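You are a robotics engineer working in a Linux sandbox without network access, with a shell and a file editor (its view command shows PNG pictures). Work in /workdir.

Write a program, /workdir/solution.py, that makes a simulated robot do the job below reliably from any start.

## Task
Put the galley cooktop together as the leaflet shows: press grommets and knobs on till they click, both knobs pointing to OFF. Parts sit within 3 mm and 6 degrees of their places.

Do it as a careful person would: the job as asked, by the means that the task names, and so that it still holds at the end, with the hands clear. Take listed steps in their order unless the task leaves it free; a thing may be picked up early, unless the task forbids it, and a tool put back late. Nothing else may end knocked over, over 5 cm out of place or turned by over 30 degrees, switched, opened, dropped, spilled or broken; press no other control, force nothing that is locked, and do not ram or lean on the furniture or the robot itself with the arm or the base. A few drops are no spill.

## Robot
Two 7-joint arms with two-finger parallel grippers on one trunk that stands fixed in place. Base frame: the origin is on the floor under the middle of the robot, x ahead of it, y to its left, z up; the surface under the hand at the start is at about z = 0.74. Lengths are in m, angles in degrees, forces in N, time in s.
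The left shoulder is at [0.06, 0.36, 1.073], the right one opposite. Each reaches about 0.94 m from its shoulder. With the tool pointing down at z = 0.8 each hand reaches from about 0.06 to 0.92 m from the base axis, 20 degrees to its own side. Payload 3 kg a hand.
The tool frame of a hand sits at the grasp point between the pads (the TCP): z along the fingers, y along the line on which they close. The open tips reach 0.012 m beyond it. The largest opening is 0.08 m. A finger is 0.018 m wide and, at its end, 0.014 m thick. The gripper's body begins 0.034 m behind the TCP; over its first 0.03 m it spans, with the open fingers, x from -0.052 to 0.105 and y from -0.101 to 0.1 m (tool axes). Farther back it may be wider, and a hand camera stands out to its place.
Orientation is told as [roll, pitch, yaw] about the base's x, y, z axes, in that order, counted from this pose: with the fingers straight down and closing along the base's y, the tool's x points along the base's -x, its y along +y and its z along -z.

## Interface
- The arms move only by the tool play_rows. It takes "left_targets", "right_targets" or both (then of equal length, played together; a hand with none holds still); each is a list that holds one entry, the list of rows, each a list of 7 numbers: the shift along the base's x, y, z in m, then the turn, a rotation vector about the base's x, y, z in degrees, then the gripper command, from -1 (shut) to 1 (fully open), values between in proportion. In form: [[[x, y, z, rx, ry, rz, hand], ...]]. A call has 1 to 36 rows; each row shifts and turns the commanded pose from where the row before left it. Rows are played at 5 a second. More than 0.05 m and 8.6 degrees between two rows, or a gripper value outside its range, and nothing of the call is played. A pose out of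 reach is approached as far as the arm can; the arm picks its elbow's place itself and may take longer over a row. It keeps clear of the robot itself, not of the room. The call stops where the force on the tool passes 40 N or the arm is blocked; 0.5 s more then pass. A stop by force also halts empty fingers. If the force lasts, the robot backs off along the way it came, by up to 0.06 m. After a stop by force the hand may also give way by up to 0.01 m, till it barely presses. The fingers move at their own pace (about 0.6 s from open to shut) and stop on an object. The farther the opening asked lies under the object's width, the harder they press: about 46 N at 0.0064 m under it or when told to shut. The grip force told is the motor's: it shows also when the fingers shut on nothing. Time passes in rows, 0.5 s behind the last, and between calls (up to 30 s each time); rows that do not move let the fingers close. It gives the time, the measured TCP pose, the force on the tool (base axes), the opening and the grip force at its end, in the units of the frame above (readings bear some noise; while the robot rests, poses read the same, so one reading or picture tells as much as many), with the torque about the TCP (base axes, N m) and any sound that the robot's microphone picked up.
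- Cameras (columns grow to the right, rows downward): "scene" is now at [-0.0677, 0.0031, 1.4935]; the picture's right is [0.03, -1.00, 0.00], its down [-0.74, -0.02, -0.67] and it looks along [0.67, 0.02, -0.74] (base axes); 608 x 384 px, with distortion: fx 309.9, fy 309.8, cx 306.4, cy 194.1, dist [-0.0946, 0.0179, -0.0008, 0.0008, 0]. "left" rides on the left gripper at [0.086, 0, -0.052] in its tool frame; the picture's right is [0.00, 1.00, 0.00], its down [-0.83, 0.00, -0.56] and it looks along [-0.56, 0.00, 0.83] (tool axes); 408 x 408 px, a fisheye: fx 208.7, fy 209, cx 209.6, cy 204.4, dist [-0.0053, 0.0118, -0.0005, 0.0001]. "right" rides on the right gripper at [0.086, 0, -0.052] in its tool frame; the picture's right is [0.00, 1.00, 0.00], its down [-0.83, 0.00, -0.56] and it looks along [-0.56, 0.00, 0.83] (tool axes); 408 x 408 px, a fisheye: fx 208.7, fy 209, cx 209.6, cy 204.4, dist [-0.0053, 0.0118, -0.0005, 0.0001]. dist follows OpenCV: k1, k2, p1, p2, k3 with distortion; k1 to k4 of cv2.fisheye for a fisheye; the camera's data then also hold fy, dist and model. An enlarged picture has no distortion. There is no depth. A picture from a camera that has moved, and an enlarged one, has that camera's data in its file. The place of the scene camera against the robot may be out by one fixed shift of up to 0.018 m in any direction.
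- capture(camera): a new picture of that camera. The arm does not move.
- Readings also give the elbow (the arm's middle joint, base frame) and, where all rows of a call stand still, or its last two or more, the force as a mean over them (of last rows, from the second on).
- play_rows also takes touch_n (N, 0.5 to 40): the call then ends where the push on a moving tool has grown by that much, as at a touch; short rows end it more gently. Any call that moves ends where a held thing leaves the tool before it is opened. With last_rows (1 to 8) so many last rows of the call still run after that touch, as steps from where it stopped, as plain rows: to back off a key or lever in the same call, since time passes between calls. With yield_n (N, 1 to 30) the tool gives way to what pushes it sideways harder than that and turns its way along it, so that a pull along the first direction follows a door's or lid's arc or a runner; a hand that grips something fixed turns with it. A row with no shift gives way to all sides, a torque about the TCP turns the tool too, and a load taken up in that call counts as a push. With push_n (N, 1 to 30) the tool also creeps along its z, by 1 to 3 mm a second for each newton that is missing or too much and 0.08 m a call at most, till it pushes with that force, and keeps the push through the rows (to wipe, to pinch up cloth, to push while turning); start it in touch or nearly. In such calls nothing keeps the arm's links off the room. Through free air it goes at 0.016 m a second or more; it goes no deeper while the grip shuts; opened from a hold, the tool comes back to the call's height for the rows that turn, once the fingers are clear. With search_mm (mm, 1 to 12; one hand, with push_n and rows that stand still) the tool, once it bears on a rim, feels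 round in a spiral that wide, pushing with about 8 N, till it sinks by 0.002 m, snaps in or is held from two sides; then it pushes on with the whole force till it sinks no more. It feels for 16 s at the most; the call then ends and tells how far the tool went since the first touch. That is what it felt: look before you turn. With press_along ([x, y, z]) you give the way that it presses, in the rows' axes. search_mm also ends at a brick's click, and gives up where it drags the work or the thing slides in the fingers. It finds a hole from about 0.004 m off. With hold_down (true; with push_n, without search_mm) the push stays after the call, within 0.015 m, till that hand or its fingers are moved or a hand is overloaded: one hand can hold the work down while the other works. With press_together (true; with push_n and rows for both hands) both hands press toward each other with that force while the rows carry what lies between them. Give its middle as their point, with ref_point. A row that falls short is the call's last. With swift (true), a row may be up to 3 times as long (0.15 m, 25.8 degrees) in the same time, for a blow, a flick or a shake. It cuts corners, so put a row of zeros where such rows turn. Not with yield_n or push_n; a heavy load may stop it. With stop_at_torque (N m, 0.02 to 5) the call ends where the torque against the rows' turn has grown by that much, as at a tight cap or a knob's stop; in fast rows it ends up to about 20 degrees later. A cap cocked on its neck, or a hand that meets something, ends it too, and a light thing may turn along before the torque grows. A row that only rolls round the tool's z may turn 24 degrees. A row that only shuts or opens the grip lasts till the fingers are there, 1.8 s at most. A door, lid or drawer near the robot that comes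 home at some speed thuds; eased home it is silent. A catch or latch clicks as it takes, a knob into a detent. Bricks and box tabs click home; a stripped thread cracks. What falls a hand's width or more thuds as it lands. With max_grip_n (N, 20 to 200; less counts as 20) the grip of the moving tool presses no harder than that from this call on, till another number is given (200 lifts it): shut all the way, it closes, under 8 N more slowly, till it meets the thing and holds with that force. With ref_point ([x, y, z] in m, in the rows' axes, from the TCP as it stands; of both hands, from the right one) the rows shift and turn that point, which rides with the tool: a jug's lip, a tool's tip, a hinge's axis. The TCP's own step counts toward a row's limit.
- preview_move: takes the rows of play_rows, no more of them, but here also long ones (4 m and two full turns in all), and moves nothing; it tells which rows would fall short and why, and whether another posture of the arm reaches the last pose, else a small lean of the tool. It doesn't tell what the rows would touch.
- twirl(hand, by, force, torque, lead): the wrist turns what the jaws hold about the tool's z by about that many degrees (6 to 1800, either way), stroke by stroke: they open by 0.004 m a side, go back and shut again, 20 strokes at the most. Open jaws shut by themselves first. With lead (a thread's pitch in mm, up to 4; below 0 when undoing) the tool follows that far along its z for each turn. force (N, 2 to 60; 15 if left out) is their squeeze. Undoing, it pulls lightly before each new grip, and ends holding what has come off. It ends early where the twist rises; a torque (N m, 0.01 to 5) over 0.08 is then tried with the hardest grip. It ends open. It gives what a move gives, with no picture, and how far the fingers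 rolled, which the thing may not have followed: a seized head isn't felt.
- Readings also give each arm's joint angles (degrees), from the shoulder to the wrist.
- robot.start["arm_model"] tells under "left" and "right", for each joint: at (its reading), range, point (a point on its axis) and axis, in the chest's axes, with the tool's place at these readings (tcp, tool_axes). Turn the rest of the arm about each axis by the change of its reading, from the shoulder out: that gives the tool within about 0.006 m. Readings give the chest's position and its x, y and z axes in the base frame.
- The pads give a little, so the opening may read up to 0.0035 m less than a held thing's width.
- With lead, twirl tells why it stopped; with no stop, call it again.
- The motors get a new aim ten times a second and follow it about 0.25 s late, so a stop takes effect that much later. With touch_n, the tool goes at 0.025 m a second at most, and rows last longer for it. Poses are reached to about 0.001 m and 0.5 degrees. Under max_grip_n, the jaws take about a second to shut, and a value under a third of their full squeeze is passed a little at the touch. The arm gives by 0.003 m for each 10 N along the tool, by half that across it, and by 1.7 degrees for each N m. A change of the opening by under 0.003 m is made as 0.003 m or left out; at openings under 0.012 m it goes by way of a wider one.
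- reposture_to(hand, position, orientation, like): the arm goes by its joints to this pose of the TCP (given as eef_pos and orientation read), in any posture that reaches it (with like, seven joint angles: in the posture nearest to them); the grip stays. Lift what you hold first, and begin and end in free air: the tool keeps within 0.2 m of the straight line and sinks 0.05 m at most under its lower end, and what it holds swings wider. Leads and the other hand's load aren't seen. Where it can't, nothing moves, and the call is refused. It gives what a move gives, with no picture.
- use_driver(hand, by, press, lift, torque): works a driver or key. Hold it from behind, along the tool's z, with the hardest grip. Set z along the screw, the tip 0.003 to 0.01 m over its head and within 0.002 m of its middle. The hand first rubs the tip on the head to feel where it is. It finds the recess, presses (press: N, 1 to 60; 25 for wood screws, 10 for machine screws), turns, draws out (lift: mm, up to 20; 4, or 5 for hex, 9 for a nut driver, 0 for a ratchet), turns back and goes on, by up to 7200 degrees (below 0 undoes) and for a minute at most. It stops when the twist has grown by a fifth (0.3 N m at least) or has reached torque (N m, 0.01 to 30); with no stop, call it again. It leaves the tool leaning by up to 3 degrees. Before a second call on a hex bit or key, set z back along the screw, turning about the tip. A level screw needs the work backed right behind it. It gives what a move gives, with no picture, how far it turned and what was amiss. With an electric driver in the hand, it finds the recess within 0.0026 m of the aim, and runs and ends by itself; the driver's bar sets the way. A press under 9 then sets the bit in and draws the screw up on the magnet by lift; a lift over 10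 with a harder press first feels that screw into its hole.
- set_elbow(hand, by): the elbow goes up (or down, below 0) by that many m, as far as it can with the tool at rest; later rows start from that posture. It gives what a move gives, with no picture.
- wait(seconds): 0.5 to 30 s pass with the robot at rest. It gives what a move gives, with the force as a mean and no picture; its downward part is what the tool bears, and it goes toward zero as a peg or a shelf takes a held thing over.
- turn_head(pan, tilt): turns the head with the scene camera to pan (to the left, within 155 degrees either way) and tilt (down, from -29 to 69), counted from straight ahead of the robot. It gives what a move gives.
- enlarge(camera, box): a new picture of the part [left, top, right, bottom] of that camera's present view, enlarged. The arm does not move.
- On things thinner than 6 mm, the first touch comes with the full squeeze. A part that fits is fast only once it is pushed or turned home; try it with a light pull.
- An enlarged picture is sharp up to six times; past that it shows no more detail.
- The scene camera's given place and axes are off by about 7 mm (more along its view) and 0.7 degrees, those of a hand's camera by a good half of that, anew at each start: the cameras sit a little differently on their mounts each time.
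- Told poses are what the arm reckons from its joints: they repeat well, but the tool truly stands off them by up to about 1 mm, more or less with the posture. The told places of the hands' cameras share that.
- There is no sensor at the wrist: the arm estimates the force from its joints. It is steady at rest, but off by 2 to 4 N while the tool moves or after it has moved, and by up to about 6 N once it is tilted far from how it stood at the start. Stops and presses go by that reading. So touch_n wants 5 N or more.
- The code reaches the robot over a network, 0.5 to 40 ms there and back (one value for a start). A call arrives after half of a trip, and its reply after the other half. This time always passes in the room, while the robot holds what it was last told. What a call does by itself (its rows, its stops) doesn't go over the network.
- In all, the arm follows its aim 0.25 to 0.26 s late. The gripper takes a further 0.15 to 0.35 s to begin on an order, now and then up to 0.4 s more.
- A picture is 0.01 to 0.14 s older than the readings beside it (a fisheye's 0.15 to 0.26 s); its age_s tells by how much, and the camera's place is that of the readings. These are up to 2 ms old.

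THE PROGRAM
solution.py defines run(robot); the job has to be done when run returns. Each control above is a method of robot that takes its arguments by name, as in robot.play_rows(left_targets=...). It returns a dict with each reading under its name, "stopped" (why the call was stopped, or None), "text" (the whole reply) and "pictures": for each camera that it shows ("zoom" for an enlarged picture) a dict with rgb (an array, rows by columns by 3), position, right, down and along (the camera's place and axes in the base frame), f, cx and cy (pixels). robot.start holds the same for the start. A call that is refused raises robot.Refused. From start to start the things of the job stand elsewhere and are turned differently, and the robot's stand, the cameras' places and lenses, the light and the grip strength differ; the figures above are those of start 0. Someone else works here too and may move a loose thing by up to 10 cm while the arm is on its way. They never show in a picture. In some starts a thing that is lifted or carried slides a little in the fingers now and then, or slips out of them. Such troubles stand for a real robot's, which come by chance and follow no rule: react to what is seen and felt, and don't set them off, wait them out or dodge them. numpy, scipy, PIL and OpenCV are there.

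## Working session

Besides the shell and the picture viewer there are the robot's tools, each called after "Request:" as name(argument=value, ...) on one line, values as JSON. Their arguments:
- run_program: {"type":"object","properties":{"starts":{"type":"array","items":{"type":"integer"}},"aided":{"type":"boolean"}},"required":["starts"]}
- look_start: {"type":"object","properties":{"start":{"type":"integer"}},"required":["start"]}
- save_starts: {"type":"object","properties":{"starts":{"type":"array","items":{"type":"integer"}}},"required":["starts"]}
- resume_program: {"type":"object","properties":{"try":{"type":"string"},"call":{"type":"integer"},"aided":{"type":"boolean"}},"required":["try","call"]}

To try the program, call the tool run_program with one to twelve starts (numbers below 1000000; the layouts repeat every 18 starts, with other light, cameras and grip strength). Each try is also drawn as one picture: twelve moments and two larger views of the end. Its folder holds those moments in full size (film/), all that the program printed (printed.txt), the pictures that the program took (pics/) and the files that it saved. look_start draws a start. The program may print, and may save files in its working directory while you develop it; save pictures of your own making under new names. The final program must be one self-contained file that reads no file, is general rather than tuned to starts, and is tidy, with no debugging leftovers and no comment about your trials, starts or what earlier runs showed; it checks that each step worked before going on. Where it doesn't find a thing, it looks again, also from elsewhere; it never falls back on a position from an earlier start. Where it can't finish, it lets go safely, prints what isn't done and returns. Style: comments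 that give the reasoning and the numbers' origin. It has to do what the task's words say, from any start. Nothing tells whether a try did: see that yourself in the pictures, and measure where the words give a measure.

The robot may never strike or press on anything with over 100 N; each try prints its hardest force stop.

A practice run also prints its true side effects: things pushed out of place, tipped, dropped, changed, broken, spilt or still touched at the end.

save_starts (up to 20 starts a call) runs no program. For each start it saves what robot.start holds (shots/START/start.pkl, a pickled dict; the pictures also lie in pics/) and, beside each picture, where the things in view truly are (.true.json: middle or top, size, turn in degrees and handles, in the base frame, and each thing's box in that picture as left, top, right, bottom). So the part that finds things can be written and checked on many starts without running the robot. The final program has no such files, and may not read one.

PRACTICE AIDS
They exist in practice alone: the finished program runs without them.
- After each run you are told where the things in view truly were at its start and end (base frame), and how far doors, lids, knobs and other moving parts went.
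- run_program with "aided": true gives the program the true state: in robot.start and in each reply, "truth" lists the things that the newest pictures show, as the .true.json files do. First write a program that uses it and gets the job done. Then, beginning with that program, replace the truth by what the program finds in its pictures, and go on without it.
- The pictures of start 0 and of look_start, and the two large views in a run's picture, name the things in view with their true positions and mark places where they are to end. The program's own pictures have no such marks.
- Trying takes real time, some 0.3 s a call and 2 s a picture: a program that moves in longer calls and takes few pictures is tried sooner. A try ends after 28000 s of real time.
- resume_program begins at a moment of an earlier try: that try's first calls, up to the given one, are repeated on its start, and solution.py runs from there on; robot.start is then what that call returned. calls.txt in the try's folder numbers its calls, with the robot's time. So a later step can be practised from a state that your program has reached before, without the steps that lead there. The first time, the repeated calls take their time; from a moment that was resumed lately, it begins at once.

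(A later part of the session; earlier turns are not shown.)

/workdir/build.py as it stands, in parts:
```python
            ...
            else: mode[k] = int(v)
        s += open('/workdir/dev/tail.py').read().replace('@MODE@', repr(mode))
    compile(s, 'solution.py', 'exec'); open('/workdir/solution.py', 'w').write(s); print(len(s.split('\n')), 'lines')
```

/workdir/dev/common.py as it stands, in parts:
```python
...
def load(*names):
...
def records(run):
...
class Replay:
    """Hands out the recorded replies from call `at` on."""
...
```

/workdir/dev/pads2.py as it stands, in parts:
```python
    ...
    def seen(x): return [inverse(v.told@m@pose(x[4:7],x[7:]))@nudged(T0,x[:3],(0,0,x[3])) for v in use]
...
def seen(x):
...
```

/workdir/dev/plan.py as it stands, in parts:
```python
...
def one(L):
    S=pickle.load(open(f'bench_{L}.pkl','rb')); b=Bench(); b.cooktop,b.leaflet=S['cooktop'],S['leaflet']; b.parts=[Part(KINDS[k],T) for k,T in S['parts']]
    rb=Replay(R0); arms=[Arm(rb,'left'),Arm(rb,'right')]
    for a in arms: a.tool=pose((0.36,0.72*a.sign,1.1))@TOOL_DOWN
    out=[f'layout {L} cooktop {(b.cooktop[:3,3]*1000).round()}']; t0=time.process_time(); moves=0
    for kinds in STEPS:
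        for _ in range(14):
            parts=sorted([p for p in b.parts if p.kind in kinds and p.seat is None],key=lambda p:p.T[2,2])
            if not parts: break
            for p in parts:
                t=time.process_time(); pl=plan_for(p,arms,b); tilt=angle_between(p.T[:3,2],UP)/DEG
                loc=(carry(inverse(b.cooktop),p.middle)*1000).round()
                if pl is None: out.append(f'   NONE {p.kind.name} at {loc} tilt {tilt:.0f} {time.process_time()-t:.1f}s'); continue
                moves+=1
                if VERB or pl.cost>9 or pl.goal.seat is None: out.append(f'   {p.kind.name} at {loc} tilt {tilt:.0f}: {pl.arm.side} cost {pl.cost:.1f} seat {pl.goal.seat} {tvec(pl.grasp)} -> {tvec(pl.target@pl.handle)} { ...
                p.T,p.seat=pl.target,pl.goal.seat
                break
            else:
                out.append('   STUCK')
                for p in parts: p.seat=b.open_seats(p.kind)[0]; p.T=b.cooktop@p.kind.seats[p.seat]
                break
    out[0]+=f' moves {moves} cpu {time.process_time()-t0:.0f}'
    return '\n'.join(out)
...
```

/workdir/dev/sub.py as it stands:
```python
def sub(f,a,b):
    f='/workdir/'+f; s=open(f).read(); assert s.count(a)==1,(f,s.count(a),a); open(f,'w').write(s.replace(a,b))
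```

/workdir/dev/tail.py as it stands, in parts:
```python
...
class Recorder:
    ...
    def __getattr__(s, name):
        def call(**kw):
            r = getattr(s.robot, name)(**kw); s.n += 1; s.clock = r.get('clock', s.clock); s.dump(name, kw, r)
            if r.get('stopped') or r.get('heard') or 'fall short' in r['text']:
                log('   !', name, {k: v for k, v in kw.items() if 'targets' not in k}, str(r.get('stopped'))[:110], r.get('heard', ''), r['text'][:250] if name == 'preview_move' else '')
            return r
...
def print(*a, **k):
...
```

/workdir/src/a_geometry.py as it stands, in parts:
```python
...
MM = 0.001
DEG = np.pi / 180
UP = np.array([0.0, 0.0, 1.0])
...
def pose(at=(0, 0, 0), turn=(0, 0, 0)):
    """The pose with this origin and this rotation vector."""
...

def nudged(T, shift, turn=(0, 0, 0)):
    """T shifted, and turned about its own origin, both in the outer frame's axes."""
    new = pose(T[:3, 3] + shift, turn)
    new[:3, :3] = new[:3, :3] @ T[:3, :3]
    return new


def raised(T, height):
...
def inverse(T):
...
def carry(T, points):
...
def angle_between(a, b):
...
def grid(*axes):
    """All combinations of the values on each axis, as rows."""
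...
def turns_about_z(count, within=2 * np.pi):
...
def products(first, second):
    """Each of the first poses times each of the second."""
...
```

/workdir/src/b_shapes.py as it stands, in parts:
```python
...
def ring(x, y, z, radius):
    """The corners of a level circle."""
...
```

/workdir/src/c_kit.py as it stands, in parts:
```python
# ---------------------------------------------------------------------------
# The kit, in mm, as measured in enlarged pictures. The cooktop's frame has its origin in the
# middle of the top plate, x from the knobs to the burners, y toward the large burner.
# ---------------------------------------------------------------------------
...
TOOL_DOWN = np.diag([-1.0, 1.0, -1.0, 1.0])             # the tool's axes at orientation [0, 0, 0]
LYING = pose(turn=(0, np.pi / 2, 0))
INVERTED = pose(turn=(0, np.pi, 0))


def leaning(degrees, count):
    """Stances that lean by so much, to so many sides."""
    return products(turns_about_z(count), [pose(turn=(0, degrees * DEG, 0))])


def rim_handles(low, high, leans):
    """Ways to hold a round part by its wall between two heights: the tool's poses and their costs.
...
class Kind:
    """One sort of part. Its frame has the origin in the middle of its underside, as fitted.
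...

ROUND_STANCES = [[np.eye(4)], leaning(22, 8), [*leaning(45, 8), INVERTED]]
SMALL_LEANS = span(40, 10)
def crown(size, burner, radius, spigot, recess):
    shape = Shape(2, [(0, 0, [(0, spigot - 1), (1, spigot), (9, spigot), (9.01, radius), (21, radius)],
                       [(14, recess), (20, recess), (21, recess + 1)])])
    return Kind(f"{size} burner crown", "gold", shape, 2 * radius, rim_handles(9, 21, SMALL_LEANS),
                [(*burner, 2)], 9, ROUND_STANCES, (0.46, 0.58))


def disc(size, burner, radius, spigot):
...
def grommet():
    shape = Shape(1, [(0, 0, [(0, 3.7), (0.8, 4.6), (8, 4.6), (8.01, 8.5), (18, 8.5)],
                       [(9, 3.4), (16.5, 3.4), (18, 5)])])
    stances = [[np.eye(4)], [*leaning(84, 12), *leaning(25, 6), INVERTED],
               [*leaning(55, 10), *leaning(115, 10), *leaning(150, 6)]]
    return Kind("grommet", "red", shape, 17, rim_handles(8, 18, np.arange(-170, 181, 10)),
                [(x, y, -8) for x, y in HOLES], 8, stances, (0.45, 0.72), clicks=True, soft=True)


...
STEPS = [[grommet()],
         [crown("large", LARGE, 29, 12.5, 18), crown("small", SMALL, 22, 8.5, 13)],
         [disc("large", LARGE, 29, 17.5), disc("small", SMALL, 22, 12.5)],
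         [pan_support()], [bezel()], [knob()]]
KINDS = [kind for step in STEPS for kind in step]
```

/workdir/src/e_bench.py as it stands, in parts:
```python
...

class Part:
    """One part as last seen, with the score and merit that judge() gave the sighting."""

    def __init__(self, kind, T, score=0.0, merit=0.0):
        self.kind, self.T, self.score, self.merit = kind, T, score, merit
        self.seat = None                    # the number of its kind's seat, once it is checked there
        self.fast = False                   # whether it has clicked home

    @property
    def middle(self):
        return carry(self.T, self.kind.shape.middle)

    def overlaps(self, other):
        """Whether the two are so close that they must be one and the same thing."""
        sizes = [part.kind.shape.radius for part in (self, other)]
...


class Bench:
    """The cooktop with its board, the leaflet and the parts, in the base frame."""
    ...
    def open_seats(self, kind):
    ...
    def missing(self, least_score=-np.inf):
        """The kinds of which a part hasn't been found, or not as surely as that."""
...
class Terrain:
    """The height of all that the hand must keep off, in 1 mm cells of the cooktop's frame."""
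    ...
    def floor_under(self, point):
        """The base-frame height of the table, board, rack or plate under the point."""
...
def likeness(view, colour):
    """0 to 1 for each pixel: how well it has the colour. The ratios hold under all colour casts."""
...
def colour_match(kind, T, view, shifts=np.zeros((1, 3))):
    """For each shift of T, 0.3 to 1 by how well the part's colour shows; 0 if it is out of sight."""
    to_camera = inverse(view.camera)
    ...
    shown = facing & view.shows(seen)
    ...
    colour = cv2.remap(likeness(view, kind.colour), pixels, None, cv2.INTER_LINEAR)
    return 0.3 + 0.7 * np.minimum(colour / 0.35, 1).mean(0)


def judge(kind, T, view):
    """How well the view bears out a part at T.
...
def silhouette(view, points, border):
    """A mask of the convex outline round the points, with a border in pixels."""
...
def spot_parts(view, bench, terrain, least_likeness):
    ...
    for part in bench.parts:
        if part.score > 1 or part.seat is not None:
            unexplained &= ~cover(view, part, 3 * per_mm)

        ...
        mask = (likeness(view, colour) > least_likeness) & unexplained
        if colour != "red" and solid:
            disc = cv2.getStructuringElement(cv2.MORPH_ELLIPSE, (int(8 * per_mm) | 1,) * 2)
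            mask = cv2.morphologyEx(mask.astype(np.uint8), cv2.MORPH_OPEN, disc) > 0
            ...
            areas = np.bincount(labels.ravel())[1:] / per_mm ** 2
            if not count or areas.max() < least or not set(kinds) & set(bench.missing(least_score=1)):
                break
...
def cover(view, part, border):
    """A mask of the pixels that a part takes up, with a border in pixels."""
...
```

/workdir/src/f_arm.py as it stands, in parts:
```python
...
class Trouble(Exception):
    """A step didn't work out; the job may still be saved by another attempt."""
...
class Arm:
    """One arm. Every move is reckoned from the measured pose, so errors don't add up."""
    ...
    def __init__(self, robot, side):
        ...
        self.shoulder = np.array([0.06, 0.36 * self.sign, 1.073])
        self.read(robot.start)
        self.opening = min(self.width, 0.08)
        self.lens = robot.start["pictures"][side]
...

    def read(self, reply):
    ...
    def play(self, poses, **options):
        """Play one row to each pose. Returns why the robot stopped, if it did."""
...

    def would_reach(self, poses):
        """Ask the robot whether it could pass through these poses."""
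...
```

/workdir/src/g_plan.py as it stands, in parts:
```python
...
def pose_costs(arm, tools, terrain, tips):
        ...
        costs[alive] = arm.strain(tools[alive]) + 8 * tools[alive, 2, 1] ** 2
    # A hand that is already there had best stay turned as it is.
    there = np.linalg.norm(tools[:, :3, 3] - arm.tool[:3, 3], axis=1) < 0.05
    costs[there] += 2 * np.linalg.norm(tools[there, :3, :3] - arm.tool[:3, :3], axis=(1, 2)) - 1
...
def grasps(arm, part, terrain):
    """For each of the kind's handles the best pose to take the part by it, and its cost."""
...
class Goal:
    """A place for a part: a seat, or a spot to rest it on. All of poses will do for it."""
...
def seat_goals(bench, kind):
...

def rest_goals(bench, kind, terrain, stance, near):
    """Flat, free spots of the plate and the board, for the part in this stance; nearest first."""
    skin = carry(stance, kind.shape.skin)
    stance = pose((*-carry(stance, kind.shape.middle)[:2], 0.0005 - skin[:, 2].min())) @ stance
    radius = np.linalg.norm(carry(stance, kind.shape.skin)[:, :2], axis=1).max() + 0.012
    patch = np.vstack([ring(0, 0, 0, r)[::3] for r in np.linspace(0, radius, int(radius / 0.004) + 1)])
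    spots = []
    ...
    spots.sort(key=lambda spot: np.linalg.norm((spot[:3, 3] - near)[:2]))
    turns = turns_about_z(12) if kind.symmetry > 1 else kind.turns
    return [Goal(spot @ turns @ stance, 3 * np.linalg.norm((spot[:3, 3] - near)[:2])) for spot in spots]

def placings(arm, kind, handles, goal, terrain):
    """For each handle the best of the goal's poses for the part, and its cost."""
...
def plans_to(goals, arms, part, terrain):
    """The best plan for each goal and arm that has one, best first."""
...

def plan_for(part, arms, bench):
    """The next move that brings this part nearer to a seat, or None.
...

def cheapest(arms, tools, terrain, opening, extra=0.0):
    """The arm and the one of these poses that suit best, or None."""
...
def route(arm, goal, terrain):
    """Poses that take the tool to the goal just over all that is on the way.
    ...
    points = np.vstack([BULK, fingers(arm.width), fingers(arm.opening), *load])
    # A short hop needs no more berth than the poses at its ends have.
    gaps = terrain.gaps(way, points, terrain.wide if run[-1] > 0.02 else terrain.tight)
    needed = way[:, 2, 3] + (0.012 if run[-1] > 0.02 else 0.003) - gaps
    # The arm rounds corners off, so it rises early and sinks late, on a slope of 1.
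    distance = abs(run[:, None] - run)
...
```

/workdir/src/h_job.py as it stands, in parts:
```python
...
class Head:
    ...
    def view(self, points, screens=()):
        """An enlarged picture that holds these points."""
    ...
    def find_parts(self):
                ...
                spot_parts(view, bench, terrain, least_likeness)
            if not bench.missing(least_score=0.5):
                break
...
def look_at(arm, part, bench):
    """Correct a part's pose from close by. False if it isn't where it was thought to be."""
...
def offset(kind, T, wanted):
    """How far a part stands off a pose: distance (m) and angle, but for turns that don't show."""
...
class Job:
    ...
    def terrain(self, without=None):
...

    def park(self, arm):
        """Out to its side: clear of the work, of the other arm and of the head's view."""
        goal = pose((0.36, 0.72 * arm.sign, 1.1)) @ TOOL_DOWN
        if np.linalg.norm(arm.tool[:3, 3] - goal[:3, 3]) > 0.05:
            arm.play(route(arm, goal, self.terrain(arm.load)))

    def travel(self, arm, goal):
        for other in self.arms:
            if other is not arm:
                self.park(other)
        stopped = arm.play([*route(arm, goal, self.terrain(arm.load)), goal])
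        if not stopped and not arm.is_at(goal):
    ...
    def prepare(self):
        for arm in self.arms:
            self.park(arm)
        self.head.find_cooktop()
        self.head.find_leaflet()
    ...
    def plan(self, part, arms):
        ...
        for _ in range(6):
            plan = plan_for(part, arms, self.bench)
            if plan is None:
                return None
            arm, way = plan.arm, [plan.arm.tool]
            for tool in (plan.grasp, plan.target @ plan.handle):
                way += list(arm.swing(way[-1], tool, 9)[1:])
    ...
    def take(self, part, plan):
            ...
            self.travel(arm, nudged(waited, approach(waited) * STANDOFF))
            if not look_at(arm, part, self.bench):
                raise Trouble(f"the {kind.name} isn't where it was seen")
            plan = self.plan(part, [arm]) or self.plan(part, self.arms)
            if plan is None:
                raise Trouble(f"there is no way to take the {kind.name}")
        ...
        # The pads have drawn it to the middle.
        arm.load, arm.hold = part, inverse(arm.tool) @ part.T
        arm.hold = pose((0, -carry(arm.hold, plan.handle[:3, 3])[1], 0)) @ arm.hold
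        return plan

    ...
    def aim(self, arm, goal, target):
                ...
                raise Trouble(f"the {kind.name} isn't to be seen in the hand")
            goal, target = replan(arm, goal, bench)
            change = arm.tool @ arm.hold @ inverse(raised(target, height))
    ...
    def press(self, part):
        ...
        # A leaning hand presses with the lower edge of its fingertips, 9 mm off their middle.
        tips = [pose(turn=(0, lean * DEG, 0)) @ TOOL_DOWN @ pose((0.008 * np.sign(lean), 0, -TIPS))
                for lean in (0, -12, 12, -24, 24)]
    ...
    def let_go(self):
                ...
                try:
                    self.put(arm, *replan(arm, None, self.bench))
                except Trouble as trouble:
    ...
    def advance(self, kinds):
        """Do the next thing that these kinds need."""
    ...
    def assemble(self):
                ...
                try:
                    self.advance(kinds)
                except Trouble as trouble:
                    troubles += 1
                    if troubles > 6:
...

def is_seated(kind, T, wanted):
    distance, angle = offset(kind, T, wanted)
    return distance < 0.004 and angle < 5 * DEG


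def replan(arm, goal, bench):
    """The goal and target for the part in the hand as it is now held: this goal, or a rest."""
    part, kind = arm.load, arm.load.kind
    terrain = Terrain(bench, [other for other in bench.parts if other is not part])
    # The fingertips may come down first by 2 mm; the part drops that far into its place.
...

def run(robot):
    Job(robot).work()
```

```bash
cd /workdir/dev && cat > e.py <<'EOF'
from sub import sub
# colour: black parts are judged mostly by their edges
sub('src/e_bench.py','''"""For each shift of T, 0.3 to 1 by how well the part's colour shows; 0 if it is out of sight."""''',
 '''"""For each shift of T, up to 1 by how well the part's colour shows; 0 if it is out of sight."""''')
sub('src/e_bench.py','''    return 0.3 + 0.7 * np.minimum(colour / 0.35, 1).mean(0)
''','''    # Darkness tells little: glossy black mirrors the lamps, while the board may lie in shadow.
    weight = 0.12 if kind.colour == "dark" else 0.7
    return 1 - weight * np.maximum(1 - colour / 0.35, 0).mean(0)
''')
sub('src/c_kit.py','(0.46, 0.58))','(0.42, 0.54))')
sub('src/e_bench.py','''        if part.score > 1 or part.seat is not None:
            unexplained''','''        if part.score > SURE or part.seat is not None:
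            unexplained''')
sub('src/e_bench.py','set(bench.missing(least_score=1))','set(bench.missing(SURE))')
sub('src/e_bench.py','''class Part:
''','''SURE = 0.6                                  # no wrong sighting scores this well; see judge()


class Part:
''')
sub('src/h_job.py','if not bench.missing(least_score=0.5):','if not bench.missing(least_score=SURE / 2):')
# planner
s=open('/workdir/src/g_plan.py').read(); a=s.index('def plan_for('); b=s.index('def cheapest(')
s=s[:a]+'''def plan_for(part, arms, bench, terrain, may_shift=True):
    """The next move that brings this part nearer to a seat, or None.

    Where no hand can take it there at once, it is rested on the way. A hand that leans one way
    as it takes a grommet and the other way as it sets it down turns it by a quarter; so one on
    its head is laid down, and one on its side stood up. Failing that it is only shifted: into
    the open, or to where the other hand reaches it.
    """
    kind = part.kind
    plans = plans_to(seat_goals(bench, kind), arms, part, terrain)
    if plans:
        return plans[0]
    quarters = round(angle_between(part.T[:3, 2], UP) / (90 * DEG))
    for stance in (np.eye(4), LYING, INVERTED)[max(quarters - 1, 0):quarters + may_shift]:
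        rests = rest_goals(bench, kind, terrain, stance, carry(bench.cooktop, (-0.06, 0, 0)))
        for first in range(0, min(len(rests), 80), 20):
            for plan in plans_to(rests[first:first + 20], arms, part, terrain)[:3]:
                if plan_for(Part(kind, plan.target), arms, bench, terrain, may_shift=False):
                    return plan
    return None


'''+s[b:]
open('/workdir/src/g_plan.py','w').write(s)
sub('src/g_plan.py','''    # A hand that is already there had best stay turned as it is.
''','''    # Changing hands takes time, and a hand that is already there had best stay turned as it is.
    costs += 0.8 * arm.is_parked()
''')
sub('src/f_arm.py','''        self.read(robot.start)
''','''        # Out to its side it is clear of the work, of the other arm and of the head's view.
        self.parking = pose((0.36, 0.72 * self.sign, 1.1)) @ TOOL_DOWN
        self.read(robot.start)
''')
sub('src/f_arm.py','''    def would_reach(''','''    def is_parked(self):
        return np.linalg.norm(self.tool[:3, 3] - self.parking[:3, 3]) < 0.05

    def would_reach(''')
sub('src/h_job.py','''    def park(self, arm):
        """Out to its side: clear of the work, of the other arm and of the head's view."""
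        goal = pose((0.36, 0.72 * arm.sign, 1.1)) @ TOOL_DOWN
        if np.linalg.norm(arm.tool[:3, 3] - goal[:3, 3]) > 0.05:
            arm.play(route(arm, goal, self.terrain(arm.load)))

    def travel(self, arm, goal):
        for other in self.arms:
            if other is not arm:
                self.park(other)
''','''    def park(self, but=None):
        """Only one arm is ever over the work, so the two can't meet."""
        for arm in self.arms:
            if arm is not but and not arm.is_parked():
                arm.play(route(arm, arm.parking, self.terrain(arm.load)))

    def travel(self, arm, goal):
        self.park(but=arm)
''')
s=open('/workdir/src/h_job.py').read(); s=s.replace('''        for arm in self.arms:
            self.park(arm)
''','''        self.park()
'''); open('/workdir/src/h_job.py','w').write(s)
sub('src/h_job.py','''            plan = plan_for(part, arms, self.bench)
            if plan is None:
                return None
            arm, way = plan.arm, [plan.arm.tool]
''','''            plan = plan_for(part, arms, self.bench, self.terrain(part))
            if plan is None:
                return None
            arm, way = plan.arm, [plan.arm.tool]
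            self.park(but=arm)
''')
sub('src/h_job.py','''        arm.load, arm.hold = part, inverse(arm.tool) @ part.T
        arm.hold = pose((0, -carry(arm.hold, plan.handle[:3, 3])[1], 0)) @ arm.hold
''','''        aside = carry(inverse(arm.tool), plan.grasp[:3, 3])[1]
        arm.load, arm.hold = part, pose((0, -aside, 0)) @ inverse(arm.tool) @ part.T
''')
sub('src/g_plan.py','''    # A short hop needs no more berth than the poses at its ends have.
    gaps = terrain.gaps(way, points, terrain.wide if run[-1] > 0.02 else terrain.tight)
    needed = way[:, 2, 3] + (0.012 if run[-1] > 0.02 else 0.003) - gaps
''','''    # A short hop needs no more berth than the poses at its ends have. A longer way stays over the
    # plate's level, and so over any loose part, even one that was moved since it was seen.
    heights, berth = (terrain.tight, 0.003) if run[-1] < 0.02 else (np.maximum(terrain.wide, 0), 0.012)
    needed = way[:, 2, 3] + berth - terrain.gaps(way, points, heights)
''')
sub('src/h_job.py','''            if not look_at(arm, part, self.bench):
                raise Trouble(f"the {kind.name} isn't where it was seen")
''','''            if not look_at(arm, part, self.bench):
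                arm.shunned.append(waited)
                raise Trouble(f"the {kind.name} isn't where it was seen")
''')
sub('dev/plan.py','plan_for(p,arms,b)','plan_for(p,arms,b,Terrain(b,[q for q in b.parts if q is not p]))')
sub('dev/plan.py',"p.T,p.seat=pl.target,pl.goal.seat","p.T,p.seat=pl.target,pl.goal.seat\n                for a in arms: a.tool=a.parking if a is not pl.arm else raised(pl.target@pl.handle,.03)")
EOF
python e.py; export OMP_NUM_THREADS=1; time python survey.py
```

```text
010_start0 37s tried 45 missing ['large burner disc']
     KEPT grommet / grommet at [ 112. -429.  -39.] err [ 8.  -4.1 -7.2] tilt 0/0 merit 48 score 1.12
     drop small burner disc / large burner disc at [ 185. -272.  -44.] err [-26.3  11.5  11.2] tilt 41/23 merit 1 score 0.01
010_start1 18s tried 24 missing []
     drop grommet / grommet at [  30. -438.  -49.] err [-2.8  1.8  4.1] tilt 79/77 merit 16 score 0.38
     drop large burner disc / cooktop body at [  0.   0. -14.] err [29.8 81.3 21.8] tilt 0/0 merit 17 score 0.58
     KEPT bezel / bezel at [-162.  -85.  -46.] err [-0.7 -0.   3.9] tilt 33/19 merit 70 score 0.96
011_start20 10s tried 14 missing []
011_start21 18s tried 20 missing []
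011_start22 9s tried 14 missing []
011_start23 10s tried 14 missing []
     KEPT small burner crown / small burner crown at [ -37. -442.  -44.] err [-2.9  1.9  3.7] tilt 32/32 merit 46 score 1.03
011_start24 15s tried 19 missing []
     KEPT grommet / grommet at [ -34. -429.  -39.] err [ 4.7 -4.  -7.4] tilt 0/0 merit 48 score 1.10
     KEPT large burner disc / large burner disc at [  94. -229.  -41.] err [-4.   1.5  2.7] tilt 7/0 merit 43 score 0.89
011_start25 10s tried 14 missing []
011_start26 18s tried 24 missing []
     KEPT large burner disc / large burner disc at [ 126. -327.  -41.] err [-3.8  1.7  2.2] tilt 7/0 merit 21 score 0.44
     drop small burner disc / cooktop body at [  0.   0. -14.] err [ 30.  -81.6  21.9] tilt 0/0 merit 5 score 0.22
011_start27 11s tried 14 missing []
     KEPT grommet / grommet at [ 172. -292.  -39.] err [ 6.1 -0.9 -5. ] tilt 0/0 merit 31 score 0.75
012_start28 18s tried 23 missing []
012_start29 9s tried 14 missing []
012_start30 14s tried 22 missing []
     KEPT grommet / grommet at [ -27. -440.  -48.] err [-4.3  2.7  5. ] tilt 180/180 merit 25 score 0.62
     KEPT grommet / grommet at [ 171. -202.  -39.] err [ 6.9 -1.2 -5.5] tilt 0/0 merit 45 score 1.06
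012_start31 10s tried 16 missing []
     KEPT grommet / grommet at [ -15. -429.  -39.] err [ 6.6 -3.8 -7.6] tilt 0/0 merit 42 score 0.97
012_start32 40s tried 54 missing []
     KEPT grommet / grommet at [ 172. -158.  -39.] err [ 6.1 -0.1 -6. ] tilt 0/0 merit 33 score 1.05
     drop large burner disc / large burner disc at [ 182. -345.  -43.] err [-9.3  1.2  4.2] tilt 17/26 merit 5 score 0.12
     KEPT large burner disc / large burner disc at [ 182. -345.  -43.] err [-9.4  1.4  4.3] tilt 17/26 merit 6 score 0.14
     drop small burner disc / knob at [-166.  -46.  -38.] err [ 25.3 -29.6  51.1] tilt 56/24 merit 15 score 0.35
012_start33 27s tried 37 missing []
     KEPT large burner disc / large burner disc at [ 191. -323.  -45.] err [-8.3  3.5  3.8] tilt 11/17 merit 12 score 0.28
     drop large burner disc / large burner disc at [ 191. -323.  -45.] err [-8.5  3.7  3.9] tilt 11/17 merit 10 score 0.23
012_start34 9s tried 14 missing []
012_start35 15s tried 18 missing []
grommet 78 [0.05, 0.1, 0.88, 1.17, 1.28]
knob 36 [0.78, 1.08, 1.36, 1.54, 1.68]
small burner crown 18 [0.35, 0.68, 1.09, 1.22, 1.32]
bezel 35 [0.65, 1.04, 1.21, 1.29, 1.35]
small burner disc 18 [0.97, 1.08, 1.23, 1.39, 1.49]
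large burner crown 20 [0.38, 0.47, 0.72, 1.13, 1.22]
pan support 36 [0.9, 1.29, 1.41, 1.54, 1.83]
large burner disc 13 [0.37, 0.7, 1.03, 1.49, 1.59]
real	2m54.363s
user	5m28.932s
sys	0m0.929s
```

```bash
cd /workdir/dev && cat > e.py <<'EOF'
from sub import sub
sub('src/e_bench.py','''    # Darkness tells little: glossy black mirrors the lamps, while the board may lie in shadow.
    weight = 0.12 if kind.colour == "dark" else 0.7
    return 1 - weight * np.maximum(1 - colour / 0.35, 0).mean(0)
''','''    if kind.colour == "dark":
        # Glossy black that mirrors a lamp looks lighter than the shaded board, but never golden.
        colour = np.maximum(colour, 0.29 * (1 - cv2.remap(likeness(view, "gold"), pixels, None, cv2.INTER_LINEAR)))
    return 0.3 + 0.7 * np.minimum(colour / 0.35, 1).mean(0)
''')
sub('src/e_bench.py','''        if part.score > SURE or part.seat is not None:
            unexplained &= ~cover(view, part, 3 * per_mm)
''','''        if part.score > SURE and part.seat is None:
            unexplained &= ~cover(view, part, 3 * per_mm)
''')
sub('src/e_bench.py','''        if colour != "red" and solid:
''','''        # A dropped part may lie on a seated one, so these hide only their own colour. A bare
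        # burner is round and grey, like a disc.
        for part in bench.parts:
            if part.seat is not None and part.kind.colour == colour:
                mask &= ~cover(view, part, 3 * per_mm)
        for crown in STEPS[1] if colour == "dark" else ():
            if bench.open_seats(crown):
                mask &= ~silhouette(view, carry(cooktop @ crown.seats[0], ring(0, 0, 0.009, crown.width / 2)), 0)
        if colour != "red" and solid:
''')
sub('src/h_job.py','''                try:
                    self.advance(kinds)
''','''                try:
                    self.advance(kinds)
''')
sub('src/h_job.py','''        for kinds in STEPS:
            troubles = 0
''','''        for kinds in STEPS:
            troubles = 0
            for arm in self.arms:
                arm.shunned.clear()
''')
sub('dev/tail.py',"str(r.get('stopped'))[:110]","str(r.get('stopped')).split(': ',1)[-1].split('; the comm')[0][:110]")
sub('dev/tail.py',"if r.get('stopped') or r.get('heard')","if (r.get('stopped') and 'as much as was asked' not in r['stopped']) or r.get('heard')")
EOF
python e.py; grep -n "STEPS" ../src/*.py; export OMP_NUM_THREADS=1; python survey.py 1 26 | cut -c1-170; python plan.py 0 1 5 8 12 17
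```

```text
../src/c_kit.py:140:STEPS = [[grommet()],
../src/c_kit.py:144:KINDS = [kind for step in STEPS for kind in step]
../src/e_bench.py:254:        for crown in STEPS[1] if colour == "dark" else ():
../src/h_job.py:426:        for kinds in STEPS:
010_start1 18s tried 24 missing []
     drop grommet / grommet at [  30. -438.  -49.] err [-2.8  1.8  4.1] tilt 79/77 merit 16 score 0.38
     drop large burner disc / cooktop body at [  0.   0. -14.] err [29.8 81.3 21.8] tilt 0/0 merit 17 score 0.57
     KEPT bezel / bezel at [-162.  -85.  -46.] err [-0.7 -0.   3.9] tilt 33/19 merit 69 score 0.94
011_start26 20s tried 24 missing []
     KEPT large burner disc / large burner disc at [ 126. -327.  -41.] err [-3.8  1.7  2.2] tilt 7/0 merit 21 score 0.44
     drop small burner disc / cooktop body at [  0.   0. -14.] err [ 30.4 -81.6  21.5] tilt 0/0 merit 3 score 0.16
grommet 9 [0.4, 0.52, 0.79, 1.11, 1.18]
knob 4 [1.15, 1.21, 1.37, 1.4, 1.42]
small burner crown 2 [0.98, 1.01, 1.1, 1.19, 1.21]
bezel 3 [1.18, 1.19, 1.21, 1.29, 1.31]
small burner disc 2 [1.14, 1.15, 1.17, 1.2, 1.21]
large burner crown 2 [0.7, 0.7, 0.71, 0.71, 0.71]
large burner disc 1 [1.12, 1.12, 1.12, 1.12, 1.12]
pan support 4 [1.18, 1.21, 1.34, 1.67, 1.8]
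layout 0 cooktop [610. -20. 797.] moves 14 cpu 2
   grommet at [ -61. -445.  -49.] tilt 88: right cost 9.2 seat None [550, -473, 757] [0, 48, -82] -> [524, -147, 815] [0, -40, 120] 0.7s
layout 1 cooktop [410. 130. 797.] moves 13 cpu 4
   NONE grommet at [  28. -437.  -47.] tilt 78 0.5s
   NONE grommet at [  28. -437.  -47.] tilt 78 0.5s
   NONE grommet at [  28. -437.  -47.] tilt 78 0.5s
   NONE grommet at [  28. -437.  -47.] tilt 78 0.5s
   STUCK
layout 5 cooktop [610.  80. 797.] moves 16 cpu 4
   grommet at [ 220. -247.  -48.] tilt 90: right cost 4.4 seat None [823, -164, 757] [0, 20, 156] -> [550, 87, 814] [0, 20, 90] 1.2s
   grommet at [-60.   0.   9.] tilt 90: right cost 10.8 seat None [550, 87, 815] [0, 40, 90] -> [524, -48, 814] [0, -50, 120] 0.8s
layout 8 cooktop [460. -20. 797.] moves 14 cpu 39
   NONE grommet at [  -4. -440.  -46.] tilt 180 8.1s
   grommet at [ -71. -364.  -39.] tilt 93: right cost 18.5 seat None [389, -378, 767] [0, 33, 93] -> [362, -135, 812] [0, -60, -30] 0.7s
   NONE grommet at [  -4. -440.  -46.] tilt 180 7.3s
   NONE grommet at [  -4. -440.  -46.] tilt 180 7.3s
   NONE grommet at [  -4. -440.  -46.] tilt 180 6.9s
   NONE grommet at [  -4. -440.  -46.] tilt 180 6.8s
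   STUCK
layout 12 cooktop [660.  30. 797.] moves 17 cpu 4
   grommet at [ -31. -437.  -43.] tilt 180: right cost 12.4 seat None [629, -414, 756] [0, 50, -90] -> [631, -92, 813] [0, -40, 120] 0.9s
   grommet at [ -30. -120.    9.] tilt 90: left cost 13.4 seat None [627, -85, 815] [0, -30, -60] -> [562, 25, 812] [0, 60, -150] 0.7s
   large burner disc at [ 187. -372.  -44.] tilt 21: right cost 4.2 seat None [846, -342, 762] [0, -9, 1] -> [602, -93, 813] [0, -30, 120] 0.4s
layout 17 cooktop [410.  80. 797.] moves 14 cpu 2
   grommet at [  38. -449.  -48.] tilt 84: right cost 17.2 seat 2 [441, -380, 755] [0, -24, 60] -> [504, -61, 812] [0, 60, -15] 0.1s
```

```bash
cd /workdir/dev && cat > e.py <<'EOF'
from sub import sub
sub('src/e_bench.py','''ring(0, 0, 0.009, crown.width / 2)), 0)''','''ring(0, 0, 0.005, crown.width / 2)),
                                    6 * per_mm)''')
EOF
python e.py; cat > t.py <<'EOF'
from common import *
g=load(); globals().update(g)
np.set_printoptions(suppress=True,precision=2,linewidth=200)
R0=records('010_start0')
def tvec(T): return f'{(T[:3,3]*1000).round().astype(int).tolist()} {Rotation.from_matrix((T@TOOL_DOWN)[:3,:3]).as_euler("xyz",degrees=True).round(0).astype(int).tolist()}'
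for L,yy in ((1,-.437),(8,-.44)):
    S=pickle.load(open(f'bench_{L}.pkl','rb')); b=Bench(); b.cooktop,b.leaflet=S['cooktop'],S['leaflet']; b.parts=[Part(KINDS[k],T) for k,T in S['parts']]
    rb=Replay(R0); arms=[Arm(rb,'left'),Arm(rb,'right')]
    for a in arms: a.tool=a.parking
    p=min((p for p in b.parts if p.kind is KINDS[0]),key=lambda p:abs(carry(inverse(b.cooktop),p.middle)[1]-yy)); print(p.T[:3,2],carry(inverse(b.cooktop),p.middle)*1000)
    te=Terrain(b,[q for q in b.parts if q is not p])
    for a in arms:
        t,c=grasps(a,p,te); print(a.side,np.isfinite(c).sum(),sorted(set(round(np.degrees(np.arcsin(x))) for x in t[np.isfinite(c),2,0])))
    if L==8:
        for xy in ((-.06,0),(-.03,-.13),(0.05,-.25)):
            q=Part(p.kind,b.cooktop@pose((*xy,te.floor_under(carry(b.cooktop,(*xy,0)))-.797+.0185))@INVERTED)
            for a in arms:
                t,c=grasps(a,q,te); print(xy,a.side,np.isfinite(c).sum(),sorted(set(round(np.degrees(np.arcsin(x))) for x in t[np.isfinite(c),2,0])))
            rests=rest_goals(b,p.kind,te,LYING,carry(b.cooktop,(-.06,0,0))); print(len(rests))
            for pl in plans_to(rests[:80],arms,q,te)[:5]: print('  ',pl.arm.side,round(pl.cost,1),tvec(pl.grasp),tvec(pl.target@pl.handle),plan_for(Part(p.kind,pl.target),arms,b,te,False) is not None)
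EOF
OMP_NUM_THREADS=1 python t.py
```

```text
[-0.94 -0.26  0.22] [  28.42 -437.1   -46.77]
left 0 []
right 3 [3, 12]
[ 0.  0. -1.] [  -4.36 -439.93  -45.86]
left 0 []
right 39 [-30, -10, 0, 10, 20, 30, 40, 50]
(-0.06, 0) left 28 [-30, -20, -10, 0, 10, 20, 30, 40, 50]
(-0.06, 0) right 28 [-30, -20, -10, 0, 10, 20, 30, 40, 50]
60
(-0.03, -0.13) left 29 [-40, -30, -20, -10, 0, 10, 20, 30, 40, 50]
(-0.03, -0.13) right 31 [-40, -30, -20, -10, 0, 10, 20, 30, 40, 50, 60]
60
(0.05, -0.25) left 0 []
(0.05, -0.25) right 0 []
60
```

```bash
cd /workdir/dev && cat > e.py <<'EOF'
from sub import sub
sub('src/c_kit.py','''LYING = pose(turn=(0, np.pi / 2, 0))
INVERTED = pose(turn=(0, np.pi, 0))


def leaning(degrees, count):
    """Stances that lean by so much, to so many sides."""
    return products(turns_about_z(count), [pose(turn=(0, degrees * DEG, 0))])
''','''# How a part may be set down: upright, on its side or on its head. A grommet tips off its head at
# a lean of 128 degrees, so at 110 it is as good as on its side.
RESTING = [[pitched(0)], [pitched(90), pitched(-90), pitched(110), pitched(-110)], [pitched(180)]]


def leaning(degrees, count):
    """Stances that lean by so much, to so many sides."""
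    return products(turns_about_z(count), [pitched(degrees)])
''')
sub('src/a_geometry.py','''def nudged(''','''def pitched(degrees):
    return pose(turn=(0, degrees * DEG, 0))


def nudged(''')
sub('src/c_kit.py','[*leaning(45, 8), INVERTED]]','[*leaning(45, 8), pitched(180)]]')
sub('src/c_kit.py','*leaning(25, 6), INVERTED],','*leaning(25, 6), pitched(180)],')
sub('src/c_kit.py','''    return Kind("grommet", "red", shape, 17, rim_handles(8, 18, np.arange(-170, 181, 10)),
''','''    handles, costs = rim_handles(8, 18, np.arange(-170, 181, 10))
    # One that lies close along an edge can be pulled clear by its ends, which are 18 apart.
    by_ends = [pose((0, 0, 0.009), (side * np.pi / 2, 0, 0)) @ pitched(90) @ pose((-x * MM, 0, -z * MM))
               for side, x, z in grid((-1, 1), (-5, 0, 5), (5, 7.5))]
    return Kind("grommet", "red", shape, 17, (np.vstack([handles, by_ends]), np.r_[costs, np.full(12, 3)]),
''')
sub('src/g_plan.py','''def rest_goals(bench, kind, terrain, stance, near):
    """Flat, free spots of the plate and the board, for the part in this stance; nearest first."""
    skin = carry(stance, kind.shape.skin)
    stance = pose((*-carry(stance, kind.shape.middle)[:2], 0.0005 - skin[:, 2].min())) @ stance
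    radius = np.linalg.norm(carry(stance, kind.shape.skin)[:, :2], axis=1).max() + 0.012
''','''def rest_goals(bench, kind, terrain, stances, near):
    """Flat, free spots of the plate and the board, for the part in these stances; nearest first."""
    stances = [pose((*-carry(T, kind.shape.middle)[:2], 0.0005 - carry(T, kind.shape.skin)[:, 2].min())) @ T
               for T in stances]
    radius = np.linalg.norm(carry(stances[-1], kind.shape.skin)[:, :2], axis=1).max() + 0.012
''')
sub('src/g_plan.py','''    turns = turns_about_z(12) if kind.symmetry > 1 else kind.turns
    return [Goal(spot @ turns @ stance, ''','''    poses = products(turns_about_z(12), stances)
    return [Goal(spot @ poses, ''')
sub('src/g_plan.py','''    for stance in (np.eye(4), LYING, INVERTED)[max(quarters - 1, 0):quarters + may_shift]:
        rests = rest_goals(bench, kind, terrain, stance, ''','''    for stances in RESTING[max(quarters - 1, 0):quarters + may_shift]:
        rests = rest_goals(bench, kind, terrain, stances, ''')
s=open('/workdir/src/h_job.py').read(); a=s.index('def is_seated('); b=s.index('def run(')
s=s[:a]+s[b:]
s=s.replace('''# ---------------------------------------------------------------------------
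# The job
''','''def is_seated(kind, T, wanted):
    """A part in its seat can't be off by more than its play; the 4 mm allow for the camera's error."""
    distance, angle = offset(kind, T, wanted)
    return distance < 0.004 and angle < 5 * DEG


# ---------------------------------------------------------------------------
# The job
''')
s=s.replace('replan(arm, goal, bench)','place_for_load(arm, goal, bench, self.terrain(part))').replace('replan(arm, None, self.bench)','place_for_load(arm, None, self.bench, self.terrain(arm.load))')
s=s.replace('pose(turn=(0, lean * DEG, 0))','pitched(lean)')
open('/workdir/src/h_job.py','w').write(s)
sub('src/g_plan.py','pose(turn=(0, lean * DEG, 0))','pitched(lean)')
sub('src/g_plan.py','''def cheapest(''','''def place_for_load(arm, wanted, bench, terrain):
    """A goal and its pose for the part in the hand as it is now held: the wanted goal, or a rest."""
    kind = arm.load.kind

    def goals():
        if wanted is not None:
            yield wanted
        for stances in RESTING:
            yield from rest_goals(bench, kind, terrain, stances, arm.tool[:3, 3])

    for goal in goals():
        # The fingertips may come down first by 2 mm; the part drops that far into its place.
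        lifted = Goal(raised(goal.poses, 0.002), goal.cost, goal.seat)
        targets, costs = placings(arm, kind, [inverse(arm.hold)], lifted, terrain)
        if np.isfinite(costs[0]):
            return goal, raised(targets[0], -0.002)
    raise Trouble(f"there is no place for the {kind.name} as it is held")


def cheapest(''')
EOF
python e.py; cat > t.py <<'EOF'
from common import *
g=load(); globals().update(g)
print(KINDS[0].handles[-12].round(3),KINDS[0].handles[-1].round(3))
EOF
python t.py; export OMP_NUM_THREADS=1; python plan.py
```

```text
[[ 0.     0.     1.    -0.005]
 [-1.     0.     0.    -0.005]
 [-0.    -1.     0.     0.009]
 [ 0.     0.     0.     1.   ]] [[ 0.     0.     1.    -0.008]
 [ 1.     0.    -0.    -0.005]
 [-0.     1.     0.     0.009]
 [ 0.     0.     0.     1.   ]]
layout 0 cooktop [610. -20. 797.] moves 14 cpu 2
   grommet at [ -61. -445.  -49.] tilt 88: right cost 9.2 seat None [550, -473, 757] [0, 48, -82] -> [524, -147, 815] [0, -40, 120] 0.7s
layout 1 cooktop [410. 130. 797.] moves 16 cpu 5
   grommet at [  28. -437.  -47.] tilt 78: right cost 4.9 seat None [433, -311, 760] [15, 3, 13] -> [346, 123, 814] [0, -10, 60] 1.2s
   grommet at [-60.   0.   9.] tilt 90: right cost 12.3 seat None [347, 125, 815] [0, -30, 60] -> [312, 15, 812] [0, 60, 150] 0.8s
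layout 2 cooktop [460. 130. 797.] moves 14 cpu 3
layout 3 cooktop [460.  30. 797.] moves 16 cpu 4
   grommet at [ -51. -449.  -48.] tilt 90: right cost 11.7 seat None [405, -427, 757] [0, 50, -118] -> [527, 26, 815] [0, -40, 150] 0.7s
   grommet at [ -38. -364.  -39.] tilt 89: right cost 9.9 seat None [423, -327, 766] [0, 39, 80] -> [374, -98, 814] [0, -50, 120] 0.8s
layout 4 cooktop [460.  30. 797.] moves 15 cpu 3
   grommet at [-154. -446.  -49.] tilt 88: right cost 9.5 seat None [306, -425, 757] [0, 48, -93] -> [527, 26, 815] [0, -40, 150] 0.7s
layout 5 cooktop [610.  80. 797.] moves 16 cpu 4
   grommet at [ 220. -247.  -48.] tilt 90: right cost 4.4 seat None [823, -164, 757] [0, 20, 156] -> [550, 87, 814] [0, 20, 90] 1.4s
   grommet at [-60.   0.   9.] tilt 90: right cost 10.8 seat None [550, 87, 815] [0, 40, 90] -> [524, -48, 814] [0, -50, 120] 0.7s
layout 6 cooktop [410.  30. 797.] moves 14 cpu 2
layout 7 cooktop [510.  80. 797.] moves 15 cpu 3
   large burner disc at [ 189. -303.  -45.] tilt 19: right cost 2.9 seat None [697, -224, 761] [5, 8, 16] -> [478, 106, 813] [0, -10, 60] 0.6s
layout 8 cooktop [460. -20. 797.] moves 17 cpu 5
   grommet at [  -4. -440.  -46.] tilt 180: right cost 8.6 seat None [456, -463, 756] [0, 40, -90] -> [523, -52, 813] [0, -30, 150] 1.3s
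   grommet at [ 60. -30.  12.] tilt 110: right cost 22.6 seat None [512, -46, 815] [0, 50, 150] -> [362, -135, 812] [0, -60, -30] 0.7s
   grommet at [ -71. -364.  -39.] tilt 93: right cost 14.1 seat None [389, -375, 765] [0, 33, 93] -> [558, -110, 815] [0, -60, 180] 0.7s
layout 9 cooktop [660. 130. 797.] moves 16 cpu 3
   grommet at [-108. -364.  -39.] tilt 92: right cost 12.2 seat None [551, -226, 767] [0, 42, 99] -> [574, 2, 814] [0, -50, 120] 0.6s
   large burner disc at [ 166. -415.  -40.] tilt 0: right cost 1.7 seat None [824, -285, 766] [0, -10, 15] -> [599, 9, 814] [0, -10, 60] 0.6s
layout 10 cooktop [510. 130. 797.] moves 16 cpu 4
   grommet at [  72. -446.  -48.] tilt 90: right cost 10.8 seat None [582, -325, 757] [0, 50, -89] -> [454, 3, 815] [0, -40, 120] 0.6s
   grommet at [ -16. -444.  -48.] tilt 89: right cost 9.7 seat None [494, -322, 757] [0, 49, -90] -> [577, 96, 815] [0, -40, 150] 0.6s
layout 11 cooktop [410.  80. 797.] moves 16 cpu 4
   grommet at [-176. -368.  -49.] tilt 92: left cost 9.6 seat None [226, -287, 757] [0, 42, 174] -> [479, 80, 814] [0, -50, 180] 0.6s
   grommet at [ -71. -451.  -49.] tilt 88: right cost 10.2 seat None [340, -379, 757] [0, 48, -79] -> [384, -47, 815] [0, -40, 120] 0.7s
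layout 12 cooktop [660.  30. 797.] moves 18 cpu 12
   grommet at [ -31. -437.  -43.] tilt 180: right cost 5.5 seat None [629, -413, 759] [0, 0, 90] -> [597, 25, 812] [0, 0, 60] 6.8s
   grommet at [-60.   0.   9.] tilt 180: left cost 11.1 seat None [602, 32, 813] [0, 50, 45] -> [568, -86, 814] [0, -20, -60] 2.8s
   grommet at [ -90. -120.   12.] tilt 110: right cost 15.1 seat None [574, -98, 815] [0, -50, 120] -> [562, 35, 812] [0, 60, 150] 0.6s
   large burner disc at [ 187. -372.  -44.] tilt 21: right cost 4.2 seat None [846, -342, 762] [0, -9, 1] -> [602, -93, 813] [0, -30, 120] 0.4s
layout 13 cooktop [560.  30. 797.] moves 14 cpu 1
layout 14 cooktop [510. 130. 797.] moves 15 cpu 2
   grommet at [-125. -449.  -49.] tilt 89: right cost 12.0 seat None [383, -327, 757] [0, 49, -100] -> [454, 3, 815] [0, -40, 120] 0.6s
layout 15 cooktop [560.  30. 797.] moves 14 cpu 2
layout 16 cooktop [460.  30. 797.] moves 14 cpu 2
layout 17 cooktop [410.  80. 797.] moves 14 cpu 2
   grommet at [  38. -449.  -48.] tilt 84: right cost 17.2 seat 2 [441, -380, 755] [0, -24, 60] -> [504, -61, 812] [0, 60, -15] 0.1s
```

```bash
cd /workdir && python build.py dev
```

```text
1869 lines
```

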